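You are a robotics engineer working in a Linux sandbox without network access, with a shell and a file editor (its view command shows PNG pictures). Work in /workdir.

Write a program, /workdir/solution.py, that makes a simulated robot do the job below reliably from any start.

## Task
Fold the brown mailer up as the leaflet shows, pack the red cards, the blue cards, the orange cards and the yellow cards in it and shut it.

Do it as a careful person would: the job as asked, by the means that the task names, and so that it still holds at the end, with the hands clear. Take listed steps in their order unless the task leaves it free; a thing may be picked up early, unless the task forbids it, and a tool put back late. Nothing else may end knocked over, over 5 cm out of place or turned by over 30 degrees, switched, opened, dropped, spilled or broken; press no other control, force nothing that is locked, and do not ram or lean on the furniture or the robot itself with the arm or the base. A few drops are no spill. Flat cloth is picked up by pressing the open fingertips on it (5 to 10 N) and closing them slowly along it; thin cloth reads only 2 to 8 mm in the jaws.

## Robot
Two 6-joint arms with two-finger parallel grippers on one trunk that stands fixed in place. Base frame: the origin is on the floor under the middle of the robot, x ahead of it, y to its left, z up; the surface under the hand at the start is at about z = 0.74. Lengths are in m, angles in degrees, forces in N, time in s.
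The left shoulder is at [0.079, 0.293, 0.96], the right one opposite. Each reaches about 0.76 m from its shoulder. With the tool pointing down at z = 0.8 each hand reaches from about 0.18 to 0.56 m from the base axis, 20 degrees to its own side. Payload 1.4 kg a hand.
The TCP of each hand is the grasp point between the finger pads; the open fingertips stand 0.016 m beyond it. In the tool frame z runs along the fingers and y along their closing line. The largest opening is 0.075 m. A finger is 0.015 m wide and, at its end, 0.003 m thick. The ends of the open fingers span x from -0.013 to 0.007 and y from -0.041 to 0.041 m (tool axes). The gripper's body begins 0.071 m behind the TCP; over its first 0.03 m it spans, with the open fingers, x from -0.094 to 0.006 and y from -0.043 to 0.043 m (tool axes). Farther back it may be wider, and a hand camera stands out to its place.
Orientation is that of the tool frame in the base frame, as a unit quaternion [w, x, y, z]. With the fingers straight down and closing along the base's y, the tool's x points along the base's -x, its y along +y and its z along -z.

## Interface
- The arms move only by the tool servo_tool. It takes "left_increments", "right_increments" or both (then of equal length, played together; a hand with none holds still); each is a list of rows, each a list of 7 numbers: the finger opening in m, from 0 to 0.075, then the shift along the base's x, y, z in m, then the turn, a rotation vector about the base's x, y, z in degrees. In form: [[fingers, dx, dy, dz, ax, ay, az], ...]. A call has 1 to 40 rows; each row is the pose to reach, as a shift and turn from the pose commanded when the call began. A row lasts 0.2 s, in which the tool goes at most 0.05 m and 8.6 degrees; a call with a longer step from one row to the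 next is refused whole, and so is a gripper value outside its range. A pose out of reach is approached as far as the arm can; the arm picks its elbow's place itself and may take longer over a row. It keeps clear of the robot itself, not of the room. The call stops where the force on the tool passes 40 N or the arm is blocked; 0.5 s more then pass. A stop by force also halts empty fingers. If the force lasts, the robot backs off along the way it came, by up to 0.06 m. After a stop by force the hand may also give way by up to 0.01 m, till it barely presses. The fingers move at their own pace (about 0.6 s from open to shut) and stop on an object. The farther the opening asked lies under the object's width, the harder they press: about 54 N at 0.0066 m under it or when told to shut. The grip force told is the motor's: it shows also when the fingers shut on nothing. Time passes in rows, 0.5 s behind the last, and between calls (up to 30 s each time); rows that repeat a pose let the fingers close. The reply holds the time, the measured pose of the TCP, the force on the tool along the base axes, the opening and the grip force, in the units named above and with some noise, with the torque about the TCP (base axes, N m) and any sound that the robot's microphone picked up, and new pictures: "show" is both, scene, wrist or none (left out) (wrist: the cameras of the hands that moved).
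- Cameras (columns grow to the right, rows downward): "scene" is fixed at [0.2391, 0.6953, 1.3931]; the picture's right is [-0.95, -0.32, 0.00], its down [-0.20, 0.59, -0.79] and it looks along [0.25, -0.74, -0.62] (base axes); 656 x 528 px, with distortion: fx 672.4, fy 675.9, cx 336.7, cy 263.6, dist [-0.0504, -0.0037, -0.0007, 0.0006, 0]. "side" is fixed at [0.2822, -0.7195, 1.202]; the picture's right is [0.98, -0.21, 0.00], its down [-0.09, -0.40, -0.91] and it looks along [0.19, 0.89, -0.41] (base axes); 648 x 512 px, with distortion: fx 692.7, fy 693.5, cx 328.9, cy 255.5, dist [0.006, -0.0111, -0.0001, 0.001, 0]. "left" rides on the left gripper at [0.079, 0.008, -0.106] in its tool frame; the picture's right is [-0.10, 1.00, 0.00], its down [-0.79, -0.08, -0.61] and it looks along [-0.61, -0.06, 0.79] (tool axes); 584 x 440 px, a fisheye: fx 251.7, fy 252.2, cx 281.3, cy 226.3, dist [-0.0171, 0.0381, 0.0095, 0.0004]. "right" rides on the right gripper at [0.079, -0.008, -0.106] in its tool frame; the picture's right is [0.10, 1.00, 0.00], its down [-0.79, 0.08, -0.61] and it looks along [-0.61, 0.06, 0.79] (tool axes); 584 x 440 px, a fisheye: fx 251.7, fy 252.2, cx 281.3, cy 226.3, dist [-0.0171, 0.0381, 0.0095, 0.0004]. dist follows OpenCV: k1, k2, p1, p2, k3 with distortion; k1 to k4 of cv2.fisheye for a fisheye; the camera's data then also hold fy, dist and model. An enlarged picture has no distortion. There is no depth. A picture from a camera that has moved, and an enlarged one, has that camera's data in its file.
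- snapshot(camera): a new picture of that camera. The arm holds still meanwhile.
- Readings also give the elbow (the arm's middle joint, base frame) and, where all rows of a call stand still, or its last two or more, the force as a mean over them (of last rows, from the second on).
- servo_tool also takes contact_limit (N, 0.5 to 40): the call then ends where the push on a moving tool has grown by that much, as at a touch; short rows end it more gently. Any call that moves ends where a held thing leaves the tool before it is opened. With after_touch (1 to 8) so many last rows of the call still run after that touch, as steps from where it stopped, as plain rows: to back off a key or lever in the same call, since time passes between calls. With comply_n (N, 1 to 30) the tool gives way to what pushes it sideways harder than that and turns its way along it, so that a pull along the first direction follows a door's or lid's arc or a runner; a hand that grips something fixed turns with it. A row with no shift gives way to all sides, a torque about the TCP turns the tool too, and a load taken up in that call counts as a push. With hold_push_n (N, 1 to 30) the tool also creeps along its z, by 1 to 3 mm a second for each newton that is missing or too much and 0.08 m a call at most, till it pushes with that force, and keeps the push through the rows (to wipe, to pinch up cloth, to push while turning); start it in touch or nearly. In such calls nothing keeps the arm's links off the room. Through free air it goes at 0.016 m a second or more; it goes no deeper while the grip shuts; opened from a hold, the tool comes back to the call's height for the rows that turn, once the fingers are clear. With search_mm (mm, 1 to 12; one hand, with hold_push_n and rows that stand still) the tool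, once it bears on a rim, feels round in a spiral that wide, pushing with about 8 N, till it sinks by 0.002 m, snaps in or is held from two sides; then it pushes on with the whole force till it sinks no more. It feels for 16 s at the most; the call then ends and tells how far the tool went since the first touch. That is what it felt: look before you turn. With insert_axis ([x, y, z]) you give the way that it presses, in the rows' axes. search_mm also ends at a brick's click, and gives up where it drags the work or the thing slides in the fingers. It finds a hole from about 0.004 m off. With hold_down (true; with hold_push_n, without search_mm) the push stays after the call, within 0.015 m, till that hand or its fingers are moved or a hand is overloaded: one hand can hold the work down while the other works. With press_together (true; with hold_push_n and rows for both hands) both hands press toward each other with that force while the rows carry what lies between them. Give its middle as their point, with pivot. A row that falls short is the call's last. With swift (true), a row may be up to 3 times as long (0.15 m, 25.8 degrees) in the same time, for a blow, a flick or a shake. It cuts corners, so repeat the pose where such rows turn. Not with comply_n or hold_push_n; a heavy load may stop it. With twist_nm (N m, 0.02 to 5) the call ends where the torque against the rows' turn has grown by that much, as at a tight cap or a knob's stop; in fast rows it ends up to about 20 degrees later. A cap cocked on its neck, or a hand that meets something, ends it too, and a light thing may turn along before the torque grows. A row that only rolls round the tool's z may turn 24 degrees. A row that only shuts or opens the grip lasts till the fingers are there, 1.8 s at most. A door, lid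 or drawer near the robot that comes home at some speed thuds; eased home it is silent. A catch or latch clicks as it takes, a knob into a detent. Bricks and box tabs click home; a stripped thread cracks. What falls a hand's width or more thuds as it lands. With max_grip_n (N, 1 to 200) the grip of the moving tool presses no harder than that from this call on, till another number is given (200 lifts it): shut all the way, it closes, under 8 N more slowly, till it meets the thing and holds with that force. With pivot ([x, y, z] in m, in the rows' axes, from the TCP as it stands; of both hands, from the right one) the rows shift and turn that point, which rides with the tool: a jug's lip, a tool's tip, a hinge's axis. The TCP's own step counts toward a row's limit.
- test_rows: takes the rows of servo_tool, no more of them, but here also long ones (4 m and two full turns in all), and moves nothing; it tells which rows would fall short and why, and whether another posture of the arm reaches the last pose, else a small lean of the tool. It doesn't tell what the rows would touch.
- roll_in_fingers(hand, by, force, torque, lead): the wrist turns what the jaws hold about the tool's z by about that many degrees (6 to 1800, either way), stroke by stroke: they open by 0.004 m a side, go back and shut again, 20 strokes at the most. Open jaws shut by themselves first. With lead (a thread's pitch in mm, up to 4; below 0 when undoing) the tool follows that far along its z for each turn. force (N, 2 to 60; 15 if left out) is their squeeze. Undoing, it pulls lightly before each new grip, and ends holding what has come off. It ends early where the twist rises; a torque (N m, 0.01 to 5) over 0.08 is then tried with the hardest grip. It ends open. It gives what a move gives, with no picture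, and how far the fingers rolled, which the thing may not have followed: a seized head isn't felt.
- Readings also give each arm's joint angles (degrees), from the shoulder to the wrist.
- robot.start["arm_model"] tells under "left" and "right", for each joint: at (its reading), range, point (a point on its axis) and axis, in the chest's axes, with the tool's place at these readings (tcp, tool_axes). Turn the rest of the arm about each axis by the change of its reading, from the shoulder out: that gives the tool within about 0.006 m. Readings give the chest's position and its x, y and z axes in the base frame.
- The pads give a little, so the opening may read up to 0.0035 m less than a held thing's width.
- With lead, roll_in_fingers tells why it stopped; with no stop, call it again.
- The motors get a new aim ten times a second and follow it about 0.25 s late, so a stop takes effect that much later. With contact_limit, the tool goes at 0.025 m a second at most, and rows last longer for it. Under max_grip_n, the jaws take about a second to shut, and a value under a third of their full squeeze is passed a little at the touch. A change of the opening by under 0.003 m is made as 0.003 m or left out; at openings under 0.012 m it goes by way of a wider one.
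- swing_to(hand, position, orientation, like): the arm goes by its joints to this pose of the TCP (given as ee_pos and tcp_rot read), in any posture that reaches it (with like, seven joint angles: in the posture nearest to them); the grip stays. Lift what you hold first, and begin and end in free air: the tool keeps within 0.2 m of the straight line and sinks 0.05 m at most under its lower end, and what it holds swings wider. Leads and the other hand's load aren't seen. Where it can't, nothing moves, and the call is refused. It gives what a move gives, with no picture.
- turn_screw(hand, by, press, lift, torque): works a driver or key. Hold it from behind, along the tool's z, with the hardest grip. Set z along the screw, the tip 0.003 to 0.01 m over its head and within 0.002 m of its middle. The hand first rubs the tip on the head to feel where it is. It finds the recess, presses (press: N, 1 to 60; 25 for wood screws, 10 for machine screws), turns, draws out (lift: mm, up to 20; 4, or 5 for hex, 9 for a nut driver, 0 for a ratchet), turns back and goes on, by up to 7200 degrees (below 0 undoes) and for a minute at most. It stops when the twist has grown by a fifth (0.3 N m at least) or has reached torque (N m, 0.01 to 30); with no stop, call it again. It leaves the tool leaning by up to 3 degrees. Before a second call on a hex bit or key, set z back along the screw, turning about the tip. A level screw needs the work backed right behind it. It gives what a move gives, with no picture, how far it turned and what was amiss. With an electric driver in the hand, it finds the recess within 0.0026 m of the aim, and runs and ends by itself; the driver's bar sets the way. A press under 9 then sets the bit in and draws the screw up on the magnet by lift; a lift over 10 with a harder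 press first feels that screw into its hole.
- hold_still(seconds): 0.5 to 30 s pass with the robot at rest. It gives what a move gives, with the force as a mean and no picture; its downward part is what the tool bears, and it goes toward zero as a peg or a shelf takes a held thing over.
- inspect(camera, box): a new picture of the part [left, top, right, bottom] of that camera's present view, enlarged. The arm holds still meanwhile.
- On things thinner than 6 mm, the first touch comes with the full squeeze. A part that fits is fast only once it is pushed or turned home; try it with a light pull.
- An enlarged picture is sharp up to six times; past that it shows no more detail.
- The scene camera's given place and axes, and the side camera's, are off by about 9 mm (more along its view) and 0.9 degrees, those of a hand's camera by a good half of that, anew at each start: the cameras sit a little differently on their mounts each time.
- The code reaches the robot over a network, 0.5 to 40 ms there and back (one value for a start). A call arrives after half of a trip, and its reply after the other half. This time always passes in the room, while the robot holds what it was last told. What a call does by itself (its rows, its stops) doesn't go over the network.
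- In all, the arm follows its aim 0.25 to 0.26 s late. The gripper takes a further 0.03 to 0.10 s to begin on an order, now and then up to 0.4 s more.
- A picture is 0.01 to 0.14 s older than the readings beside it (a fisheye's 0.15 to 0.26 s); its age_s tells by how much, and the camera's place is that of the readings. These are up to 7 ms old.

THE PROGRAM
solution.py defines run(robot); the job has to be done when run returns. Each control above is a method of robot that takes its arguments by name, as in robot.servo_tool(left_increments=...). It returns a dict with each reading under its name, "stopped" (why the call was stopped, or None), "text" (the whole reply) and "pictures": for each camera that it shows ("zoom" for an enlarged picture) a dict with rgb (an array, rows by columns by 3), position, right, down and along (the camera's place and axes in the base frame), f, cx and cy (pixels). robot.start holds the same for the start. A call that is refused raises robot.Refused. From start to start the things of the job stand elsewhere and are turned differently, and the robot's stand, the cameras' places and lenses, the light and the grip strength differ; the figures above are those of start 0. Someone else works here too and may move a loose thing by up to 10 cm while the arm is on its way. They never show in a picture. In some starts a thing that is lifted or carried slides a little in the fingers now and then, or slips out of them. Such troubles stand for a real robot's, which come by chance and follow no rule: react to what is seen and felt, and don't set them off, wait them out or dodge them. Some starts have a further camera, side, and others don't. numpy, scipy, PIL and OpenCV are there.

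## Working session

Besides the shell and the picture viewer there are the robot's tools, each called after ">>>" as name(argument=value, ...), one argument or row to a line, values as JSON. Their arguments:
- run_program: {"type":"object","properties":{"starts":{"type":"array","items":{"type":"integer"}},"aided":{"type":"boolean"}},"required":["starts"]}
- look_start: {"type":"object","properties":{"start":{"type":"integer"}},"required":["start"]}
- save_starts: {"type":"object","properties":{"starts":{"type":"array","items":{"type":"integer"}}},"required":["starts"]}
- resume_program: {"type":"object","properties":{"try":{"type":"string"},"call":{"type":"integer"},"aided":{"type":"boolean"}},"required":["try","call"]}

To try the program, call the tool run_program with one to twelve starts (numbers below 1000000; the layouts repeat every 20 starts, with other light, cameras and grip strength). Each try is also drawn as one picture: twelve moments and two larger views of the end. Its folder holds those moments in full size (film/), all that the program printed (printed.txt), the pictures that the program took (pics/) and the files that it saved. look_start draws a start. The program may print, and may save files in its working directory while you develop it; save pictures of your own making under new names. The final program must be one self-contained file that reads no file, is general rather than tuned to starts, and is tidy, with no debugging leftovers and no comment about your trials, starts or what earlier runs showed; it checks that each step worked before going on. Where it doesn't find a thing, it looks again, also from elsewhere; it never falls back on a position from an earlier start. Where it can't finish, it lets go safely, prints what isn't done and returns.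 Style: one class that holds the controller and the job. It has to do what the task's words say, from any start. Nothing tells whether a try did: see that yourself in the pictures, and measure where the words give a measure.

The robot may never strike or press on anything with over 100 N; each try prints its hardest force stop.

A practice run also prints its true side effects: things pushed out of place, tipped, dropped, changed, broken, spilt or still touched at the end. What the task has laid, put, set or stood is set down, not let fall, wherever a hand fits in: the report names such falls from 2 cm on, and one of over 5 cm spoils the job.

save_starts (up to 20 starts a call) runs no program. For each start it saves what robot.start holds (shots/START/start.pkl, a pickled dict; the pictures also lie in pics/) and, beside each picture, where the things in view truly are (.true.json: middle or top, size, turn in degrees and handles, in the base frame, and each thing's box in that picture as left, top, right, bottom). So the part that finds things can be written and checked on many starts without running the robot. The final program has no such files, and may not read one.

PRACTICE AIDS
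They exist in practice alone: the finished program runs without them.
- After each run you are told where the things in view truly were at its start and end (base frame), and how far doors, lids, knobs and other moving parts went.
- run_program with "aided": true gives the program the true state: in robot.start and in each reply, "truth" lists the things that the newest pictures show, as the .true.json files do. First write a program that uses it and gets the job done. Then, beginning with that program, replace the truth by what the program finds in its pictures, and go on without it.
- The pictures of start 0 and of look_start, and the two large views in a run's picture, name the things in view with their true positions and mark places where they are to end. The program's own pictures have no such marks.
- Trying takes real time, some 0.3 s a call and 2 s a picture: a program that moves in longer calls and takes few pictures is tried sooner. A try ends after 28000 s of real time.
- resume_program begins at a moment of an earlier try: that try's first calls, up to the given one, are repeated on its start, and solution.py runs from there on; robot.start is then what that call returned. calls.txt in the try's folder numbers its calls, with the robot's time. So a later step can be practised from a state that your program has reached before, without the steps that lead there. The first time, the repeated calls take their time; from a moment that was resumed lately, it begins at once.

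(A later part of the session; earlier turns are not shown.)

```bash
cd /workdir; cat src/00_head.py src/05_vision.py
```

```text
"""Folds a roll-end mailer, packs four packs of cards in it and shuts it.

Lengths are in mm and angles in degrees, except joint angles (radians). The mailer's frame has its
origin in the middle of the base panel, u toward the lid, v to the left and w up.
"""
import re
from collections import namedtuple
from contextlib import suppress
from functools import partial
from itertools import islice

import cv2
import numpy as np
from scipy.optimize import least_squares, minimize
from scipy.spatial.transform import Rotation

LEFT, RIGHT = 1, -1
HAND = {LEFT: 'left', RIGHT: 'right'}
JOINTS = [0, 1, 3, 4, 5, 6]
U, V, W = np.eye(3)

SERVO_GIVE = np.radians([0.72, 0.72, 0.72, 5.3, 5.3, 5.3])  # per N m
DRIVE_GIVE = np.radians([0.0, 0.04, 0.14, 0.5, 0.5, 0.5])  # per N m, unseen by the encoders
JOINT_LAG = np.radians([0.12, 0.3, 0.25, 0.2, 0.23, 0.14])  # from friction
BACKLASH = np.radians([0.12, 0, 0, 0, 0, 0])
LINK_WEIGHT = 9.81 * np.array([0.2, 1.47, 0.98, 0.47, 0.40, 0.75])
TIP = np.array([-3.0, 0.0, 16.0])
CORNER = np.array([3.0, 0.0, 16.0])  # of the fingertip, on the camera's side
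# Balls that hold the gripper's body and its camera: x, y, z in the tool's frame, and the radius.
BULK = np.array([(90, 0, -118, 18), (45, 0, -125, 8), (-44, 0, -105, 28), (-44, 0, -135, 28), (-88, 0, -66, 10),
                 (-3, 38, -85, 10), (-3, -38, -85, 10), (-78, 35, -88, 10), (-78, -35, -88, 10)], float)
JOINT_MARGIN = np.radians([6, 6, 20, 6, 6, 6])
HALF = 1.5  # half the card's thickness
COLOURS = 'red', 'blue', 'orange', 'yellow'
PACK = np.array([34, 22.5, 9])  # half of a pack's size
TILTS = 22, 30, 10, 37, 0, -12  # of the hand along a pack that it takes
DRAG_TILTS = (0, 25, 0), (0, 42, 0), (0, 25, 70), (-35, 20, 90), (20, 52, 0), (-20, 52, 25)
PACKING_TILTS = 22, 28, 16  # of the hand, that keep it clear of the box's side walls
REACHES = 16, 12, 8, 6, 4, 3, 2, 2  # pixels searched for an edge, round by round
TABLE = 740.0
CELL = 4.0
GRID = np.stack(np.meshgrid(np.arange(80, 880, CELL), np.arange(-520, 520, CELL), TABLE, indexing='ij'), -1)[:, :, 0]

# Where a hand looks at the flat blank from: x, y, height, and how it leans out, ahead and swings.
LOOKOUTS = [(360, 230, 130, 40, 10, 0), (400, 160, 110, 0, -25, -55), (290, 0, 130, -15, -15, -55),
            (290, -30, 160, 0, 42, 0), (290, 150, 160, -25, 42, 0), (360, 160, 110, 55, 42, 30),
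            (330, 80, 110, 0, -25, 115), (480, 80, 160, -15, 5, 115), (380, 120, 140, 0, 20, 80),
            (440, 230, 110, -25, 42, 60), (440, 270, 170, 0, 15, 0), (300, 290, 170, 0, 5, 0)]

View = namedtuple('View', 'picture maps eye play')
Way = namedtuple('Way', 'pose grip push at', defaults=[np.zeros(3), TIP])
Fit = namedtuple('Fit', 'score box angles')
Panel = namedtuple('Panel', 'parent axis point outline')


def sin(a):
    return np.sin(np.radians(a))


def cos(a):
    return np.cos(np.radians(a))


def unit(v):
    return np.asarray(v, float) / np.linalg.norm(v)


def rot(v):
    return cv2.Rodrigues(np.asarray(v, float))[0]


def turn(axis, angle):
    return rot(np.asarray(axis) * np.radians(angle))


def rotvec(R):
    return Rotation.from_matrix(R).as_rotvec()


def pose(R, p):
    T = np.eye(4)
    T[:3, :3], T[:3, 3] = R, p
    return T


def inv(T):
    return pose(T[:3, :3].T, -T[:3, :3].T @ T[:3, 3])


def hinge(axis, point, radians):
    R = rot(np.asarray(axis) * radians)
    return pose(R, point - R @ point)


def apply(T, P):
    return np.asarray(P, float) @ T[:3, :3].T + T[:3, 3]


def blend(A, B, t):
    R = rot(t * rotvec(B[:3, :3] @ A[:3, :3].T)) @ A[:3, :3]
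    return pose(R, A[:3, 3] + t * (B[:3, 3] - A[:3, 3]))


def lean(side, out=0.0, ahead=0.0, swing=0.0):
    """Fingers down and camera toward the robot; the wrist then leans `out` to its side, the fingers
    point `ahead`, and the camera swings outward about the upright."""
    return turn(W, -side * swing) @ turn(U, -side * out) @ turn(V, 180 - ahead)


def inside(outline, P):
    x, y = P[:, 0, None], P[:, 1, None]
    a, b = outline, np.roll(outline, -1, 0)
    cross = (b[:, 0] - a[:, 0]) * (y - a[:, 1]) / (b[:, 1] - a[:, 1] + 1e-12) + a[:, 0]
    return (((a[:, 1] > y) != (b[:, 1] > y)) & (x < cross)).sum(1) % 2 == 1


def finger_points(grip, which=(1, -1)):
    """Points on the fingers' faces, in the tool's frame."""
    h = np.r_[np.arange(0, 40, 1.0), np.arange(40, 79, 3.0)][:, None]
    back = np.interp(h, [0, 48, 60, 66], [-9, -50, -72, -92])
    x = back + (3.5 - back) * np.linspace(0, 1, 7)
    thick = np.interp(h, [0, 26, 65], [2.5, 7, 23])
    faces = [np.broadcast_arrays(x, k * (grip / 2 + t), TIP[2] - h) for k in which for t in (0, thick)]
    return np.concatenate([np.stack(f, -1).reshape(-1, 3) for f in faces])


def blank_panels():
    panels = {}

    def add(name, parent, axis, point, outline):
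        panels[name] = Panel(parent, axis, np.array(point, float), np.array(outline, float))

    def mirror(points):
        return [(u, -v) for u, v in points][::-1]

    notch = [(-121.7 + 11 * cos(a), 11 * sin(a)) for a in np.linspace(90, -90, 7)]
    corner = [(278 + 20 * cos(a), 57 + 20 * sin(a)) for a in np.linspace(0, 90, 5)] + [(246.6, 77)]
    ear = [(67.3, 90), (120, 90), (117, 126), (104, 148.7), (71, 148.7), (67.3, 145)]
    half = [(61.2, 158.1), (58.5, 213.2), (46, 213.2), (43.5, 216.6), (24, 216.6), (21.5, 213.2)]
    wing = [(124, 82), (240, 82), (224, 130), (177, 130), (160, 122.3), (143, 111), (131, 98)]
    add('base', None, V, (0, 0, 0), [(-64, -93.3), (64, -93.3), (64, 93.3), (-64, 93.3)])
    add('front', 'base', V, (-64, 0, 0), [(-64, -90), (-64, 90), (-121.7, 90)] + notch + [(-121.7, -90)])
    add('back', 'base', -V, (64, 0, 0), [(64, -90), (122.3, -90), (122.3, 90), (64, 90)])
    add('lid', 'back', -V, (122.3, 0, 0), [(122.3, -82), (246.6, -82), (246.6, 82), (122.3, 82)])
    add('flap', 'lid', -V, (246.6, 0, 0), mirror(corner) + corner)
    for s in HAND:
        for name, parent, v, outline in (
                ('back ear', 'back', 90, ear),
                ('front ear', 'front', 90, [(-u, v) for u, v in ear][::-1]),
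                ('outer', 'base', 93.3, [(-65.5, 93.3), (65.5, 93.3), (65.5, 151.3), (-65.5, 151.3)]),
                ('top', ('outer', s), 151.3, [(-61.5, 151.3), (61.5, 151.3), (61.2, 158.1), (-61.2, 158.1)]),
                ('inner', ('top', s), 158.1, half + [(-u, v) for u, v in half][::-1]),
                ('wing', 'lid', 82, wing)):
            add((name, s), parent, s * U, (0, s * v, 0), outline if s > 0 else mirror(outline))
    return panels


PANELS = blank_panels()
BUILT = {**dict.fromkeys(list(PANELS)[1:], 90.0), 'lid': -72.0}


def panel_poses(angles):
    """Where each panel's flat coordinates lie in the mailer's frame, for these crease angles."""
    poses = {None: np.eye(4)}
    for name, p in PANELS.items():
        poses[name] = poses[p.parent] @ hinge(p.axis, p.point, np.radians(angles.get(name, 0)))
    return poses


def rim(outline, step=5):
    """Points along an outline, and the outward direction at each."""
    points, normals = [], []
    for a, b in zip(outline, np.roll(outline, -1, 0)):
        count = max(1, round(np.linalg.norm(b - a) / step))
        normal = unit([b[1] - a[1], a[0] - b[0]])
        points += [a + (b - a) * (i + 0.5) / count for i in range(count)]
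        normals += [-normal if inside(outline, ((a + b) / 2 + normal)[None])[0] else normal] * count
    return np.c_[points, np.zeros(len(points))], np.c_[normals, np.zeros(len(points))]


RIM, RIM_OUT = map(np.concatenate, zip(*(rim(p.outline) for p in PANELS.values())))
RIM_PANEL = np.concatenate([[i] * len(rim(p.outline)[0]) for i, p in enumerate(PANELS.values())])


def frames(box, angles):
    poses = panel_poses(angles)
    return box @ np.array([poses[name] for name in PANELS])


def carried(poses, P):
    return np.einsum('nij,nj->ni', poses[:, :3, :3], P) + poses[:, :3, 3]


def first_hit(poses, eye, P, own):
    """How far behind each point the ray from the eye meets a panel other than the point's own."""
    behind = np.full(len(P), np.inf)
    for i, (T, panel) in enumerate(zip(poses, PANELS.values())):
        e, Q = apply(inv(T), eye), apply(inv(T), P)
        t = e[2] / (e[2] - Q[:, 2] + 1e-9)
        hit = e + t[:, None] * (Q - e)
        near = np.flatnonzero((own != i) & (t > 0) & (hit[:, :2] > panel.outline.min(0)).all(1) & (hit[:, :2] < panel.outline.max(0)).all(1))
        near = near[inside(panel.outline, hit[near])]
        behind[near] = np.minimum(behind[near], (t[near] - 1) * np.linalg.norm(Q[near] - e, axis=1))
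    return behind


def visible_rim(poses, eye, panels):
    """Of these panels' faces toward the eye, the rim points that show: their numbers and flat coordinates."""
    index = np.flatnonzero(np.isin(RIM_PANEL, panels))
    own = RIM_PANEL[index]
    T = poses[own]
    facing = ((eye - carried(T, RIM[index])) * T[:, :3, 2]).sum(1) / np.linalg.norm(eye - carried(T, RIM[index]), axis=1)
    flat = RIM[index] + HALF * np.sign(facing)[:, None] * W
    shows = (np.abs(facing) > 0.15) & (first_hit(poses, eye, carried(T, flat - 3.5 * RIM_OUT[index]), own) > 0)
    for beyond in (1, 3):
        shows &= first_hit(poses, eye, carried(T, RIM[index] + beyond * RIM_OUT[index]), own) > 2.5
    return index[shows], flat[shows]


def project(picture, P):
    """The pixels of points in the camera's frame."""
    fisheye = picture.get('model') == 'fisheye'
    radius = np.hypot(P[..., 0], P[..., 1]) + 1e-9
    angle = np.minimum(np.arctan2(radius, P[..., 2]), 1.4 if fisheye else 0.85)
    t = angle if fisheye else np.tan(angle)
    t = t * np.polyval([*list(picture.get('dist', []))[:4 if fisheye else 2][::-1], 1], t * t)
    focal = picture['f'], picture.get('fy', picture['f'])
    return P[..., :2] * (t / radius)[..., None] * focal + (picture['cx'], picture['cy'])


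def sample(image, pixels):
    return cv2.remap(image, np.float32(pixels), None, cv2.INTER_LINEAR).astype(np.float32)


def camera_pose(picture):
    axes = Rotation.from_matrix(np.c_[picture['right'], picture['down'], picture['along']])
    return pose(axes.as_matrix(), 1000 * np.array(picture['position']))


def materials(rgb):
    """A picture's masks of card, table and paper and of the packs' colours, and its shading."""
    r, g, b = cv2.GaussianBlur(rgb.astype(np.float32), (0, 0), 0.7).transpose(2, 0, 1)
    red, yellow = (r - g) / (r + g + 8), (g - b) / (g + b + 8)
    green = (red < 0.015) & (np.abs(yellow - 0.11) < 0.04) & (g > 50)
    red -= np.clip(np.median(np.append(red[green], -0.04)) + 0.04, -0.03, 0.035)
    orange = (red > np.where(r > 140, 0.16, 0.24)) & (yellow > 0.85 * red) & (yellow > 0.26)
    masks = dict(card=(red > 0.02) & (red < 0.24) & (yellow > 0.09) & (yellow < 0.22 + 0.9 * red) & (r > 25) & ~orange,
                 table=(red < 0.005) & (yellow > 0.02) & (yellow - red > 0.1) & (g > 25),
                 paper=(np.abs(red - 0.02) < 0.05) & (np.abs(yellow - 0.03) < 0.06) & (g > 130),
                 red=(red > 0.2) & (yellow < 0.65 * red), orange=orange,
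                 yellow=(red > 0) & (red < 0.16) & (yellow > 0.22 + 0.9 * red),
                 blue=(red < -0.05) & (yellow < -0.04))
    return {'shade': np.log(r + 12), **{name: np.uint8(mask) for name, mask in masks.items()}}


def pixels(view, P):
    return project(view.picture, apply(inv(view.eye), P))


def from_above(view, material, height):
    """A material's mask on the map's grid, at a height over the table."""
    return sample(view.maps[material], pixels(view, GRID + height * W))


def edge_evidence(view, poses, reach, panels=range(len(PANELS))):
    """Searches the picture across each visible rim point for the end of a plain card face. Gives the
    points' numbers and flat coordinates, their pixels and normals, and the evidence in half pixels."""
    index, flat = visible_rim(poses, view.eye[:3, 3], panels)
    T, out = poses[RIM_PANEL[index]], RIM_OUT[index]
    at, along, beyond = (pixels(view, carried(T, flat + d)) for d in (0, np.cross(out, W), out))
    normal = (along - at)[:, ::-1] * (1, -1)
    normal *= (np.sign((normal * (beyond - at)).sum(1)) / (np.linalg.norm(normal, axis=1) + 1e-9))[:, None]
    lines = at[:, None] + np.arange(-reach - 7, reach + 1.1, 0.5)[:, None] * normal[:, None]
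    if not len(at):
        return index, flat, at, normal, np.zeros((0, 4 * reach + 1))
    shade, card, table = (sample(view.maps[name], lines) for name in ('shade', 'card', 'table'))
    step = np.abs(shade[:, 4:] - shade[:, :-4])
    rough = np.max([step[:, i:i - 12] for i in range(7)], 0)
    evidence = np.tanh(np.maximum(0, step[:, 12:] - 1.2 * rough - 0.02) / 0.2)
    return index, flat, at, normal, (evidence - 0.3) * card[:, 8:-8] - 0.5 * table[:, 8:-8]


def support(views, box, angles, panels=range(len(PANELS)), reach=1):
    """For each rim point that the views should show, how well they do."""
    poses = frames(box, angles)
    return np.concatenate([edge_evidence(view, poses, reach, panels)[4].max(1) for view in views])


def agreement(views, box, angles):
    """The share of the mailer's edges that the views show, less much for each that has bare table in its place."""
    evidence = support(views, box, angles)
    return ((evidence > 0.2).sum() - 6 * (evidence < -0.4).sum()) / max(1, len(evidence))


def nudged(T, x):
    return T @ pose(rot(np.radians(x[3:])), x[:3])


def refine(views, box, angles, play, loose, reaches):
    """Fits the mailer's place, the crease angles in `loose` and the cameras' poses to the pictures' edges.
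    `play` and `loose` tell how far each may be off; gives all three anew."""
    spread = np.r_[play, list(loose.values()), np.ravel([np.repeat(view.play, 3) for view in views])]
    first = 3 + len(loose)

    def state(x):
        x = x * spread
        return (nudged(box, np.r_[x[:2], 0, 0, 0, x[2]]), {**angles, **{n: angles.get(n, 0) + d for n, d in zip(loose, x[3:])}},
                [view._replace(eye=nudged(view.eye, d)) for view, d in zip(views, x[first:].reshape(-1, 6))])

    def offsets(x, matches):
        *mailer, seen = state(x)
        poses = frames(*mailer)
        return np.concatenate([((pixels(view, carried(poses[own], flat)) - target) * normal).sum(1)
                               for view, (own, flat, target, normal) in zip(seen, matches)])

    x = np.zeros(len(spread))
    for reach in reaches:
        *mailer, seen = state(x)
        matches = []
        for view in seen:
            index, flat, at, normal, evidence = edge_evidence(view, frames(*mailer), reach)
            shifts = np.linspace(-reach, reach, evidence.shape[1])
            peak = shifts[(evidence - 0.3 * np.abs(shifts) / reach).argmax(1)]
            weights = np.maximum(0, evidence) ** 2 * (np.abs(shifts - peak[:, None]) <= 1.5)
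            good = weights.max(1) > 0.01
            target = at[good] + normal[good] * (weights[good] @ shifts / weights[good].sum(1))[:, None]
            matches.append((RIM_PANEL[index[good]], flat[good], target, normal[good]))
        error = offsets(x, matches)
        J = np.array([offsets(x + d, matches) - error for d in 1e-4 * np.eye(len(x))]).T / 1e-4
        step, scale = np.zeros(len(x)), max(0.7, reach / 4)
        for _ in range(6):
            weights = 0.4 / scale ** 2 / (1 + ((error + J @ step) / scale) ** 2) ** 1.5
            step = -np.linalg.solve(J.T @ (J * weights[:, None]) + np.eye(len(x)), J.T @ (weights * error) + x)
        x += step
    return state(x)


def footprint(outlines):
    """A mask on the map's grid of what the hulls of these sets of points cover."""
    mask = np.zeros(GRID.shape[:2], np.uint8)
    for outline in outlines:
        cells = (np.asarray(outline)[:, 1::-1] - GRID[0, 0, 1::-1]) / CELL
        cv2.fillConvexPoly(mask, cv2.convexHull(np.int32(np.round(16 * cells))), 1, shift=4)
    return mask


def panel_corners(box, angles):
    return [apply(T, np.c_[p.outline, np.zeros(len(p.outline))]) for T, p in zip(frames(box, angles), PANELS.values())]


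def grown(mask, by):
    """The mask grown by so many mm, or shrunk where that is below zero."""
    if by < 0:
        return ~grown(mask == 0, -by)
    return cv2.distanceTransform(np.uint8(mask == 0), cv2.DIST_L2, 5) <= by / CELL


def find_shape(views, box, angles, turns, within):
    """The mailer's rough place near the given one, from its shape against the table."""
    row, column = np.int32(np.round((box[:2, 3] - GRID[0, 0, :2]) / CELL))
    n = int(within / CELL)
    seen = [np.pad(from_above(view, 'card', 2) - from_above(view, 'table', 2), n) for view in views]
    best = -np.inf, None
    for angle in turns:
        turned, scores = nudged(box, [0, 0, 0, 0, 0, angle]), 0
        for view, image in zip(views, seen):
            eye = view.eye[:3, 3]
            shape = footprint([eye + (P - eye) * (eye[2] - TABLE - 2) / np.maximum(eye[2] - P[:, 2:], 30) for P in panel_corners(turned, angles)])
            template = 0.4 * shape + 0.6 * (shape > grown(shape, -28)) - (grown(shape, 28) > shape)
            scores = scores + cv2.matchTemplate(image, np.float32(template), cv2.TM_CCORR)
        if scores.max() > best[0]:
            shift = CELL * (np.array(np.unravel_index(scores.argmax(), scores.shape)) - n)
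            best = scores.max(), pose(np.eye(3), [*shift, 0]) @ turned
    return best[1]


def family(name):
    """The numbers of a panel and of all that hang on it."""
    return [list(PANELS).index(name)] + [i for child, p in PANELS.items() if p.parent == name for i in family(child)]


def scan_crease(views, box, angles, name, lowest, highest):
    """The angle of a crease at which the pictures show its panels' edges best."""
    tried = np.arange(lowest, highest + 1, 2.5)
    scores = [support(views, box, {**angles, name: a}, family(name), 2).sum() for a in tried]
    return tried[np.argmax(scores - 0.03 * np.abs(tried - angles.get(name, 0)))]


def pack_corners(T):
    return apply(T, PACK * [(x, y, z) for z in (1, -1) for x, y in ((1, 1), (1, -1), (-1, -1), (-1, 1))])


def covered(packs, margin=0):
    return grown(footprint(map(pack_corners, packs)), margin)


def pack_pixels(views, colour, T):
    """Of the pixels that a pack at that pose covers: how many have its colour, its label's, and a wrong one."""
    counts = np.zeros(3)
    for view in views:
        hull = cv2.convexHull(np.float32(pixels(view, pack_corners(T))))[:, 0]
        low = np.maximum(np.int32(hull.min(0)) - 2, 0)
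        window = np.s_[low[1]:max(0, int(hull[:, 1].max()) + 3), low[0]:max(0, int(hull[:, 0].max()) + 3)]
        part = {name: image[window] for name, image in view.maps.items()}
        wrong = 0.3 * part['card'] + sum(part[name] for name in ('table', *COLOURS) if name != colour)
        if wrong.size:
            mask = cv2.fillConvexPoly(np.zeros(wrong.shape, np.uint8), np.int32(16 * (hull - low)), 255, cv2.LINE_AA, 4) / 255
            counts += [(mask * image).sum() for image in (part[colour], part['paper'], wrong)]
    return counts


def find_pack(views, colour, where):
    """The pose of the pack of that colour that lies flat within a mask of the map, or None."""
    tint, label = (sum(from_above(view, name, 18) for view in views) for name in (colour, 'paper'))
    tint, label = cv2.GaussianBlur(tint, (0, 0), 4), cv2.GaussianBlur(label, (0, 0), 2.5)
    likely = where * (tint + np.minimum(tint, label))
    spot = GRID[np.unravel_index(likely.argmax(), likely.shape)] + PACK[2] * W

    def at(x):
        return pose(turn(W, 2 * x[2]), spot + [x[0], x[1], 0])

    fits = [minimize(lambda x: pack_pixels(views, colour, at(x)) @ (-1, -0.7, 1), start, method='Nelder-Mead',
                     options=dict(initial_simplex=start + np.r_[np.zeros((1, 3)), 7 * np.eye(3)], xatol=0.2, fatol=2))
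            for start in np.outer([0, 30, 60], W)]
    T = at(min(fits, key=lambda fit: fit.fun).x)
    tint, label, wrong = pack_pixels(views, colour, T)
    return T if tint > max(100, 1.2 * wrong, 0.4 * label) else None


def on_map(image, P):
    cells = np.clip(np.round((P[..., :2] - GRID[0, 0, :2]) / CELL).astype(int), 0, np.array(image.shape) - 1)
    return image[cells[..., 0], cells[..., 1]]
```

```bash
cd /workdir; cat src/08_class.py src/10_arm.py src/20_look.py
```

```text
class Setback(Exception):
    """A step did not work and trying again did not help."""


class Stopped(Setback):
    """A move ended before its last way point."""


class MailerPacker:
    def __init__(self, robot):
        self.robot = robot
        self.reading = robot.start
        self.arm = {s: self.load_arm(s) for s in HAND}
        self.mount = {s: inv(self.read_pose(s)) @ camera_pose(self.reading['pictures'][HAND[s]]) for s in HAND}
        self.trim = {s: np.zeros(12) for s in HAND}
        self.stand = np.eye(4)
        self.aim = {s: self.read_pose(s) for s in HAND}
        self.goal = {s: Way(self.tool(s), 1000 * self.reading[HAND[s] + '_grip_width'], np.zeros(3)) for s in HAND}
        self.drive = {s: (self.joints(s), np.zeros(6)) for s in HAND}
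        self.box = np.eye(4)
        self.angles = {}
        self.locked = {}
        self.packs = {}
        self.packed = {}
        self.heard = []

    # ---- Kinematics ----

    def load_arm(self, s):
        start = self.robot.start
        model = start['arm_model'][HAND[s]]
        chest = pose(np.array(start['chest axes']).T, 1000 * np.array(start['chest position']))
        axes = Rotation.from_matrix(np.array(model['tool_axes']).T).as_matrix()
        return dict(at=np.radians(model['at'])[JOINTS], range=np.radians(model['range'])[JOINTS],
                    point=apply(chest, 1000 * np.array(model['point'])[JOINTS]),
                    axis=np.array([unit(model['axis'][i]) for i in JOINTS]) @ chest[:3, :3].T,
                    tool=chest @ pose(axes, 1000 * np.array(model['tcp'])))

    def chain(self, s, q):
        """The tool's pose, and a point on and the axis of each joint."""
        arm, T, points, axes = self.arm[s], np.eye(4), [], []
        for point, axis, angle in zip(arm['point'], arm['axis'], q - arm['at']):
            points.append(T[:3, :3] @ point + T[:3, 3])
            axes.append(T[:3, :3] @ axis)
            T = T @ hinge(axis, point, angle)
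        return T @ arm['tool'], np.array(points), np.array(axes)

    def solve(self, s, target, q):
        """The joint angles near q that put the tool at the target, and whether they do."""
        q = np.array(q, float)
        for _ in range(50):
            T, points, axes = self.chain(s, q)
            error = np.r_[(target[:3, 3] - T[:3, 3]) / 1000, rotvec(target[:3, :3] @ T[:3, :3].T)]
            if np.abs(error).max() < 2e-5:
                break
            J = np.vstack([np.cross(axes, T[:3, 3] - points).T / 1000, axes.T])
            step = np.linalg.solve(J.T @ J + 1e-5 * np.eye(6), J.T @ error)
            q += step * min(1, 0.4 / np.abs(step).max())
        return q, np.abs(error).max() < 1e-3

    def weight_torque(self, s, q):
        T, P, axes = self.chain(s, q)
        centres = np.array([P[1], *(P[1:5] + P[2:6]) / 2, apply(T, [-35, 0, -100])])
        arms = np.array([LINK_WEIGHT[i:] @ (centres[i:] - P[i]) for i in range(6)]) / 1000
        return axes[:, 1] * arms[:, 0] - axes[:, 0] * arms[:, 1]

    def slack(self, s, q):
        """How far the joints truly lie from their readings."""
        return np.radians(self.trim[s][:6]) + DRIVE_GIVE * self.weight_torque(s, q)

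    def read_pose(self, s):
        w, x, y, z = self.reading[HAND[s] + '_tcp_rot']
        return pose(Rotation.from_quat([x, y, z, w]).as_matrix(), 1000 * np.array(self.reading[HAND[s] + '_ee_pos']))

    def joints(self, s):
        return self.solve(s, self.read_pose(s), np.radians(self.reading[HAND[s] + '_joint angles'])[JOINTS])[0]

    def tool(self, s):
        q = self.joints(s)
        return self.stand @ self.chain(s, q + self.slack(s, q))[0]

    def tip(self, s, point=TIP):
        return apply(inv(self.box) @ self.tool(s), point)

    def load(self, s):
        """The force with which the fingertips push, from how far the joints trail their aims."""
        q = self.joints(s)
        T, points, axes = self.chain(s, q)
        levers = np.cross(axes, apply(T, TIP) - points) / 1000
        weights = 1 / np.array([3, 3, 3, 1, 1, 1])
        torque = (self.solve(s, self.aim[s], q)[0] - self.drive[s][1] - q) / SERVO_GIVE
        return self.box[:3, :3].T @ np.linalg.lstsq(levers * weights[:, None], torque * weights, rcond=None)[0]

    def opening(self, s):
        return 1000 * self.reading[HAND[s] + '_grip_width']

    # ---- Motion ----

    def way(self, place, R, grip=0.0, point=TIP, push=(0, 0, 0)):
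        """The tool's `point` at a place in the mailer's frame, pushing with a force in N."""
        return Way(self.box @ pose(R, place - R @ point), grip, self.box[:3, :3] @ push)

    def shifted(self, way, shift=(0, 0, 0), grip=None, push=(0, 0, 0)):
        R = self.box[:3, :3]
        return Way(pose(way.pose[:3, :3], way.pose[:3, 3] + R @ shift), way.grip if grip is None else grip, R @ push, way.at)

    def command(self, s, way, q):
        """The pose to ask for so that the soft arm reaches the way point and pushes as it says."""
        q, _ = self.solve(s, inv(self.stand) @ way.pose, q)
        T, points, axes = self.chain(s, q)
        torque = np.cross(axes, apply(T, way.at) - points) @ way.push / 1000
        wanted = q - self.slack(s, q) + (SERVO_GIVE + DRIVE_GIVE) * torque
        last, lead = self.drive[s]
        self.drive[s] = wanted, np.clip(lead + 2 * (wanted - last), -JOINT_LAG, JOINT_LAG)
        return self.chain(s, sum(self.drive[s]))[0], q

    def move(self, paths, speed=120.0, rest=0, **options):
        """Runs the hands' way points side by side at a speed in mm/s."""
        paths = {s: [self.goal[s]] + (p if isinstance(p, list) else [p]) for s, p in paths.items()}
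        rows = {s: [] for s in paths}
        q = {s: self.joints(s) for s in paths}
        for i in range(1, max(map(len, paths.values()))):
            legs = {s: (p[min(i - 1, len(p) - 1)], p[min(i, len(p) - 1)]) for s, p in paths.items()}
            count = max(self.row_count(a, b, speed) for a, b in legs.values())
            for s, (a, b) in legs.items():
                for t in np.arange(1, count + 1) / count:
                    way = Way(blend(a.pose, b.pose, t), *(x + t * (y - x) for x, y in zip(a[1:], b[1:])))
                    aim, q[s] = self.command(s, way, q[s])
                    rows[s].append((aim, way.grip))
        for s in paths:
            rows[s] += rows[s][-1:] * rest
            self.goal[s] = paths[s][-1]
        self.play(rows, options)

    def settle(self, s, within=1.0):
        """In free air: takes out what the hand lies off its way point."""
        for _ in range(3):
            if np.linalg.norm(self.tip(s) - self.place(self.goal[s])) < within:
                break
            self.drive[s] = self.joints(s), self.drive[s][1]
            self.aim[s] = self.chain(s, sum(self.drive[s]))[0]
            self.move({s: self.goal[s]}, rest=1)

    @staticmethod
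    def row_count(a, b, speed):
        shift = np.linalg.norm(b.pose[:3, 3] - a.pose[:3, 3]) + 2 * np.linalg.norm(b.push - a.push)
        angle = np.degrees(np.linalg.norm(rotvec(b.pose[:3, :3] @ a.pose[:3, :3].T)))
        return max(1, int(np.ceil(max(5 * shift / speed, angle / min(7, speed / 8), 1.5 * abs(b.grip - a.grip) / speed))))

    def play(self, rows, options):
        while any(rows.values()):
            rows, increments = self.limit_steps(rows), {}
            for s, path in rows.items():
                start, part = self.aim[s], path[:40]
                increments[HAND[s] + '_increments'] = [
                    np.r_[np.clip(grip, 0, 75) / 1000, (T[:3, 3] - start[:3, 3]) / 1000,
                          np.degrees(rotvec(T[:3, :3] @ start[:3, :3].T))].tolist() for T, grip in part]
                self.aim[s] = part[-1][0]
            self.reading = self.robot.servo_tool(**increments, **options)
            text, done = self.reading['text'], 40
            self.heard += re.findall('click', text)
            if self.reading['stopped']:
                idle = {s: self.aim[s] for s in HAND if s not in rows}
                self.aim = {s: self.read_pose(s) for s in HAND}
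                slip = re.search(r'row (\d+).*left the tool', text)
                if not slip:
                    self.goal = {s: Way(self.tool(s), self.goal[s].grip, np.zeros(3)) for s in HAND}
                    raise Stopped(self.reading['stopped'])
                done = max(1, int(slip[1])) - 1
                rows.update({s: [(T, self.goal[s].grip)] * len(rows[-s]) for s, T in idle.items()})
            elif 'short by' in text:
                self.aim.update({s: self.read_pose(s) for s in rows if re.search(rf'{HAND[s]} hand out of reach.*\b{len(part)} \(', text)})
            rows = {s: path[done:] for s, path in rows.items()}

    def limit_steps(self, rows):
        """Splits the rows that are longer than the robot takes."""
        last, split = {s: self.aim[s] for s in rows}, {s: [] for s in rows}
        for row in zip(*rows.values()):
            steps = [inv(last[s]) @ T for s, (T, _) in zip(rows, row)]
            count = int(max(max(np.linalg.norm(D[:3, 3]) / 45, np.linalg.norm(rotvec(D[:3, :3])) / 0.14) for D in steps)) + 1
            for s, (T, grip) in zip(rows, row):
                split[s] += [(blend(last[s], T, (i + 1) / count), grip) for i in range(count)]
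                last[s] = T
        return split

    def against(self, angles, panel, spot, R, grip=0.0, finger=(1, -1), gap=0.0):
        """The way point with the fingertip behind a spot of a panel's outer face, as deep as lets the
        finger just touch the panel."""
        T = panel_poses(angles)[panel]
        point = TIP + V * np.mean(finger) * grip / 2
        points = (finger_points(grip, finger) - point) @ R.T @ T[:3, :3] + [*spot, 0]
        depth = points[inside(PANELS[panel].outline, points), 2].max(initial=0)
        return self.way(apply(T, [*spot, -HALF - depth - gap]), R, grip, point)

    # ---- Seeing ----

    def posture(self, s):
        """The joint angles, with the gears' backlash on the side that they last moved from."""
        return self.joints(s) - BACKLASH * self.drive[s][1] / JOINT_LAG

    def eye(self, s, q):
        return nudged(self.stand @ self.chain(s, q + self.slack(s, q))[0] @ self.mount[s], self.trim[s][6:])

    def picture(self, camera):
        picture = self.robot.snapshot(camera=camera)['pictures'][camera]
        return View(picture, materials(picture['rgb']), camera_pose(picture), (9, 0.9))

    def view(self, s):
        return self.picture(HAND[s])._replace(eye=self.eye(s, self.posture(s)), play=(0.7, 0.2))

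    def lookout(self, s, x, y, height, *tilt):
        R = lean(s, *tilt)
        return Way(pose(R, [x, np.clip(self.box[1, 3], -40, 40) + s * y, TABLE + height] - R @ TIP), 75, np.zeros(3))

    def tour(self, lookouts):
        """Takes each hand's camera round the lookouts; gives the hand, its posture and the view of each."""
        shots = []
        self.move({s: self.lookout(s, *lookouts[-1]) for s in HAND})
        for s in HAND:
            for place in lookouts:
                self.move({s: self.lookout(s, *place)}, speed=160, rest=1)
                shots.append((s, self.posture(s), self.view(s)))
        return shots

    def fit_arms(self, sights):
        """Sets the joints' offsets, the cameras' mounts, the trunk's stand and the blank's place so that
        each posture puts its camera where its picture of the blank was taken from."""
        box, spread = self.box, np.r_[12, 12, 1.2, 5, 0.5, 1, np.tile([1, 1, 1, 2, 2, 2, 4, 4, 5, 0.5, 0.5, 0.5], 2)]

        def errors(x):
            y = x * spread
            self.box = nudged(box, [*y[:2], 0, 0, 0, y[2]])
            self.stand = hinge([*y[4:6], 0], np.array([380, 0, TABLE]), np.radians(1)) @ pose(np.eye(3), y[3] * W)
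            self.trim = dict(zip(HAND, y[6:].reshape(2, 12)))
            gaps = [self.mount[s] @ inv(self.box @ seen) @ self.eye(s, q) @ inv(self.mount[s]) for s, q, seen in sights]
            return np.r_[np.ravel([np.r_[D[:3, 3], 3 * np.degrees(rotvec(D[:3, :3]))] for D in gaps]) / 0.6, x]

        fit = least_squares(errors, np.zeros(len(spread)), loss='soft_l1', f_scale=2, max_nfev=15)
        return 0.6 * np.linalg.norm(errors(fit.x)[:6 * len(sights)]) / np.sqrt(1 + 6 * len(sights))

    def sight(self, view, search):
        """The view with its camera where the flat blank's edges put it, or None if they do not show."""
        if search:
            seen = find_shape([view], self.box, {}, np.arange(-9, 10, 3), 60)
            view = view._replace(eye=self.box @ inv(seen) @ view.eye)
        view, = refine([view._replace(play=(15, 3))], self.box, {}, (0.01,) * 3, {}, REACHES if search else REACHES[2:])[2]
        evidence = support([view], self.box, {})
        return view if (evidence > 0.2).sum() > max(120, 3 * (evidence < -0.15).sum()) else None

    def find_blank(self):
        """Finds the flat blank with the fixed cameras; gives the scene camera's pose to go with it."""
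        views = [self.picture(camera) for camera in ('scene', 'side') if camera in self.robot.start['pictures']]
        rough = find_shape(views, pose(np.eye(3), [330, 0, TABLE + HALF]), {}, np.arange(-45, 46, 3), 220)
        self.box, _, views = refine(views, rough, {}, (10, 10, 3), {}, REACHES)
        return views[0].eye

    def calibrate(self):
        """The arms lie some degrees from their readings: measures that against the flat blank, which
        has to lie still meanwhile. Gives the views that it took."""
        for _ in range(4):
            eye = self.find_blank()
            shots = self.tour(LOOKOUTS)
            scene = self.picture('scene')
            self.log('tour', [(s, q, view.picture) for s, q, view in shots])
            self.note('still', 100 * agreement([scene._replace(eye=eye)], self.box, {}))
            if agreement([scene._replace(eye=eye)], self.box, {}) < 0.15:
                continue
            for search in (True, False):
                views = [self.sight(view._replace(eye=self.eye(s, q)), search) for s, q, view in shots]
                sights = [(s, q, inv(self.box) @ view.eye) for (s, q, _), view in zip(shots, views) if view]
                error = self.fit_arms(sights)
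            self.note('calibration', [sum(t[0] == s for t in sights) for s in HAND], error * 10)
            if error < 1.5 and all(sum(hand == s for hand, *_ in sights) > 6 for s in HAND):
                self.scene = (self.sight(scene, True) or scene).eye
                return [view._replace(eye=self.eye(s, q)) for s, q, view in shots]
        raise Setback('the flat blank is not to be seen')

    def survey(self, views):
        """Maps the table, the packs, and how high the other things stand; chooses where to work."""
        green, paper = (sum(from_above(view, name, 0) for view in views) for name in ('table', 'paper'))
        top = GRID[grown(grown(green >= 4, -8), 8)]
        self.table, edge = footprint([top]) > 0, top[:, 0].min()
        self.ground = np.zeros(self.table.shape)
        self.find_packs(views)
        loose = grown(footprint(panel_corners(self.box, {}) + [pack_corners(T) for T in self.packs.values()]), 12)
        other = grown(grown((green < 2) & ~loose & (GRID[..., 0] > edge + 20), -8), 8)
        leaflet = other & (paper >= 2) & (GRID[..., 0] > 550)
        self.ground = np.max([60 * (other & self.table), 1.9 * CELL * np.cumsum(leaflet, 0), 125 * (GRID[..., 0] < 175)], 0)
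        middle = np.clip(min(self.box[1, 3], top[:, 1].max() - 290), -55, 70)
        self.near, self.far = (pose(np.eye(3), [x, middle, TABLE + HALF]) for x in (np.clip(edge + 40, 275, 320), 395))
        self.station = self.near

    def find_packs(self, views, colours=COLOURS):
        """Tells whether all were seen."""
        found = {colour: find_pack(views, colour, self.table & (self.ground == 0)) for colour in colours if colour not in self.packed}
        self.packs.update({colour: T for colour, T in found.items() if T is not None})
        return all(T is not None for T in found.values())

    def match(self, views, box, creases):
        """The mailer's place and crease angles near the expected ones, and how well the views bear them out."""
        angles = dict(self.angles)
        box, _, views = refine(views, box, angles, (8, 8, 3), {}, REACHES[1:6])
        for name in creases:
            expected = angles.get(name, 0)
            angles[name] = scan_crease(views, box, angles, name, expected - max(45, expected), expected + 45)
        box, angles, views = refine(views, box, angles, (3, 3, 1), {name: 3.0 for name in angles if name not in self.locked}, REACHES[3:])
        return Fit(agreement(views, box, angles), box, angles)

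    def look(self, *creases, hands=HAND):
        """Finds the mailer and the packs anew, and measures the creases named."""
        for ahead in (0, 80):
            self.park(*hands, ahead=ahead)
            views = [self.view(s) for s in hands] + [self.picture('scene')._replace(eye=self.scene, play=(1, 0.1))]
            self.log('look', ([(v.picture, v.eye, v.play) for v in views], self.box, dict(self.angles), creases))
            fit = self.match(views, self.box, creases)
            if fit.score < 0.22:
                moved = self.match(views, find_shape(views, self.box, self.angles, np.arange(-36, 37, 3), 140), creases)
                fit = moved if moved.score > fit.score else fit
            if np.linalg.norm((fit.box - self.box)[:2, 3]) > 15:
                fit = self.match(views, fit.box, creases)
            self.share = fit.score
            if fit.score > 0.12:
                _, self.box, self.angles = fit
                self.find_packs(views)
                return
            creases = self.loose_creases()
        raise Setback('the mailer is not to be seen')

    def loose_creases(self):
        return [name for name in PANELS if name in self.angles and name not in self.locked]
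```

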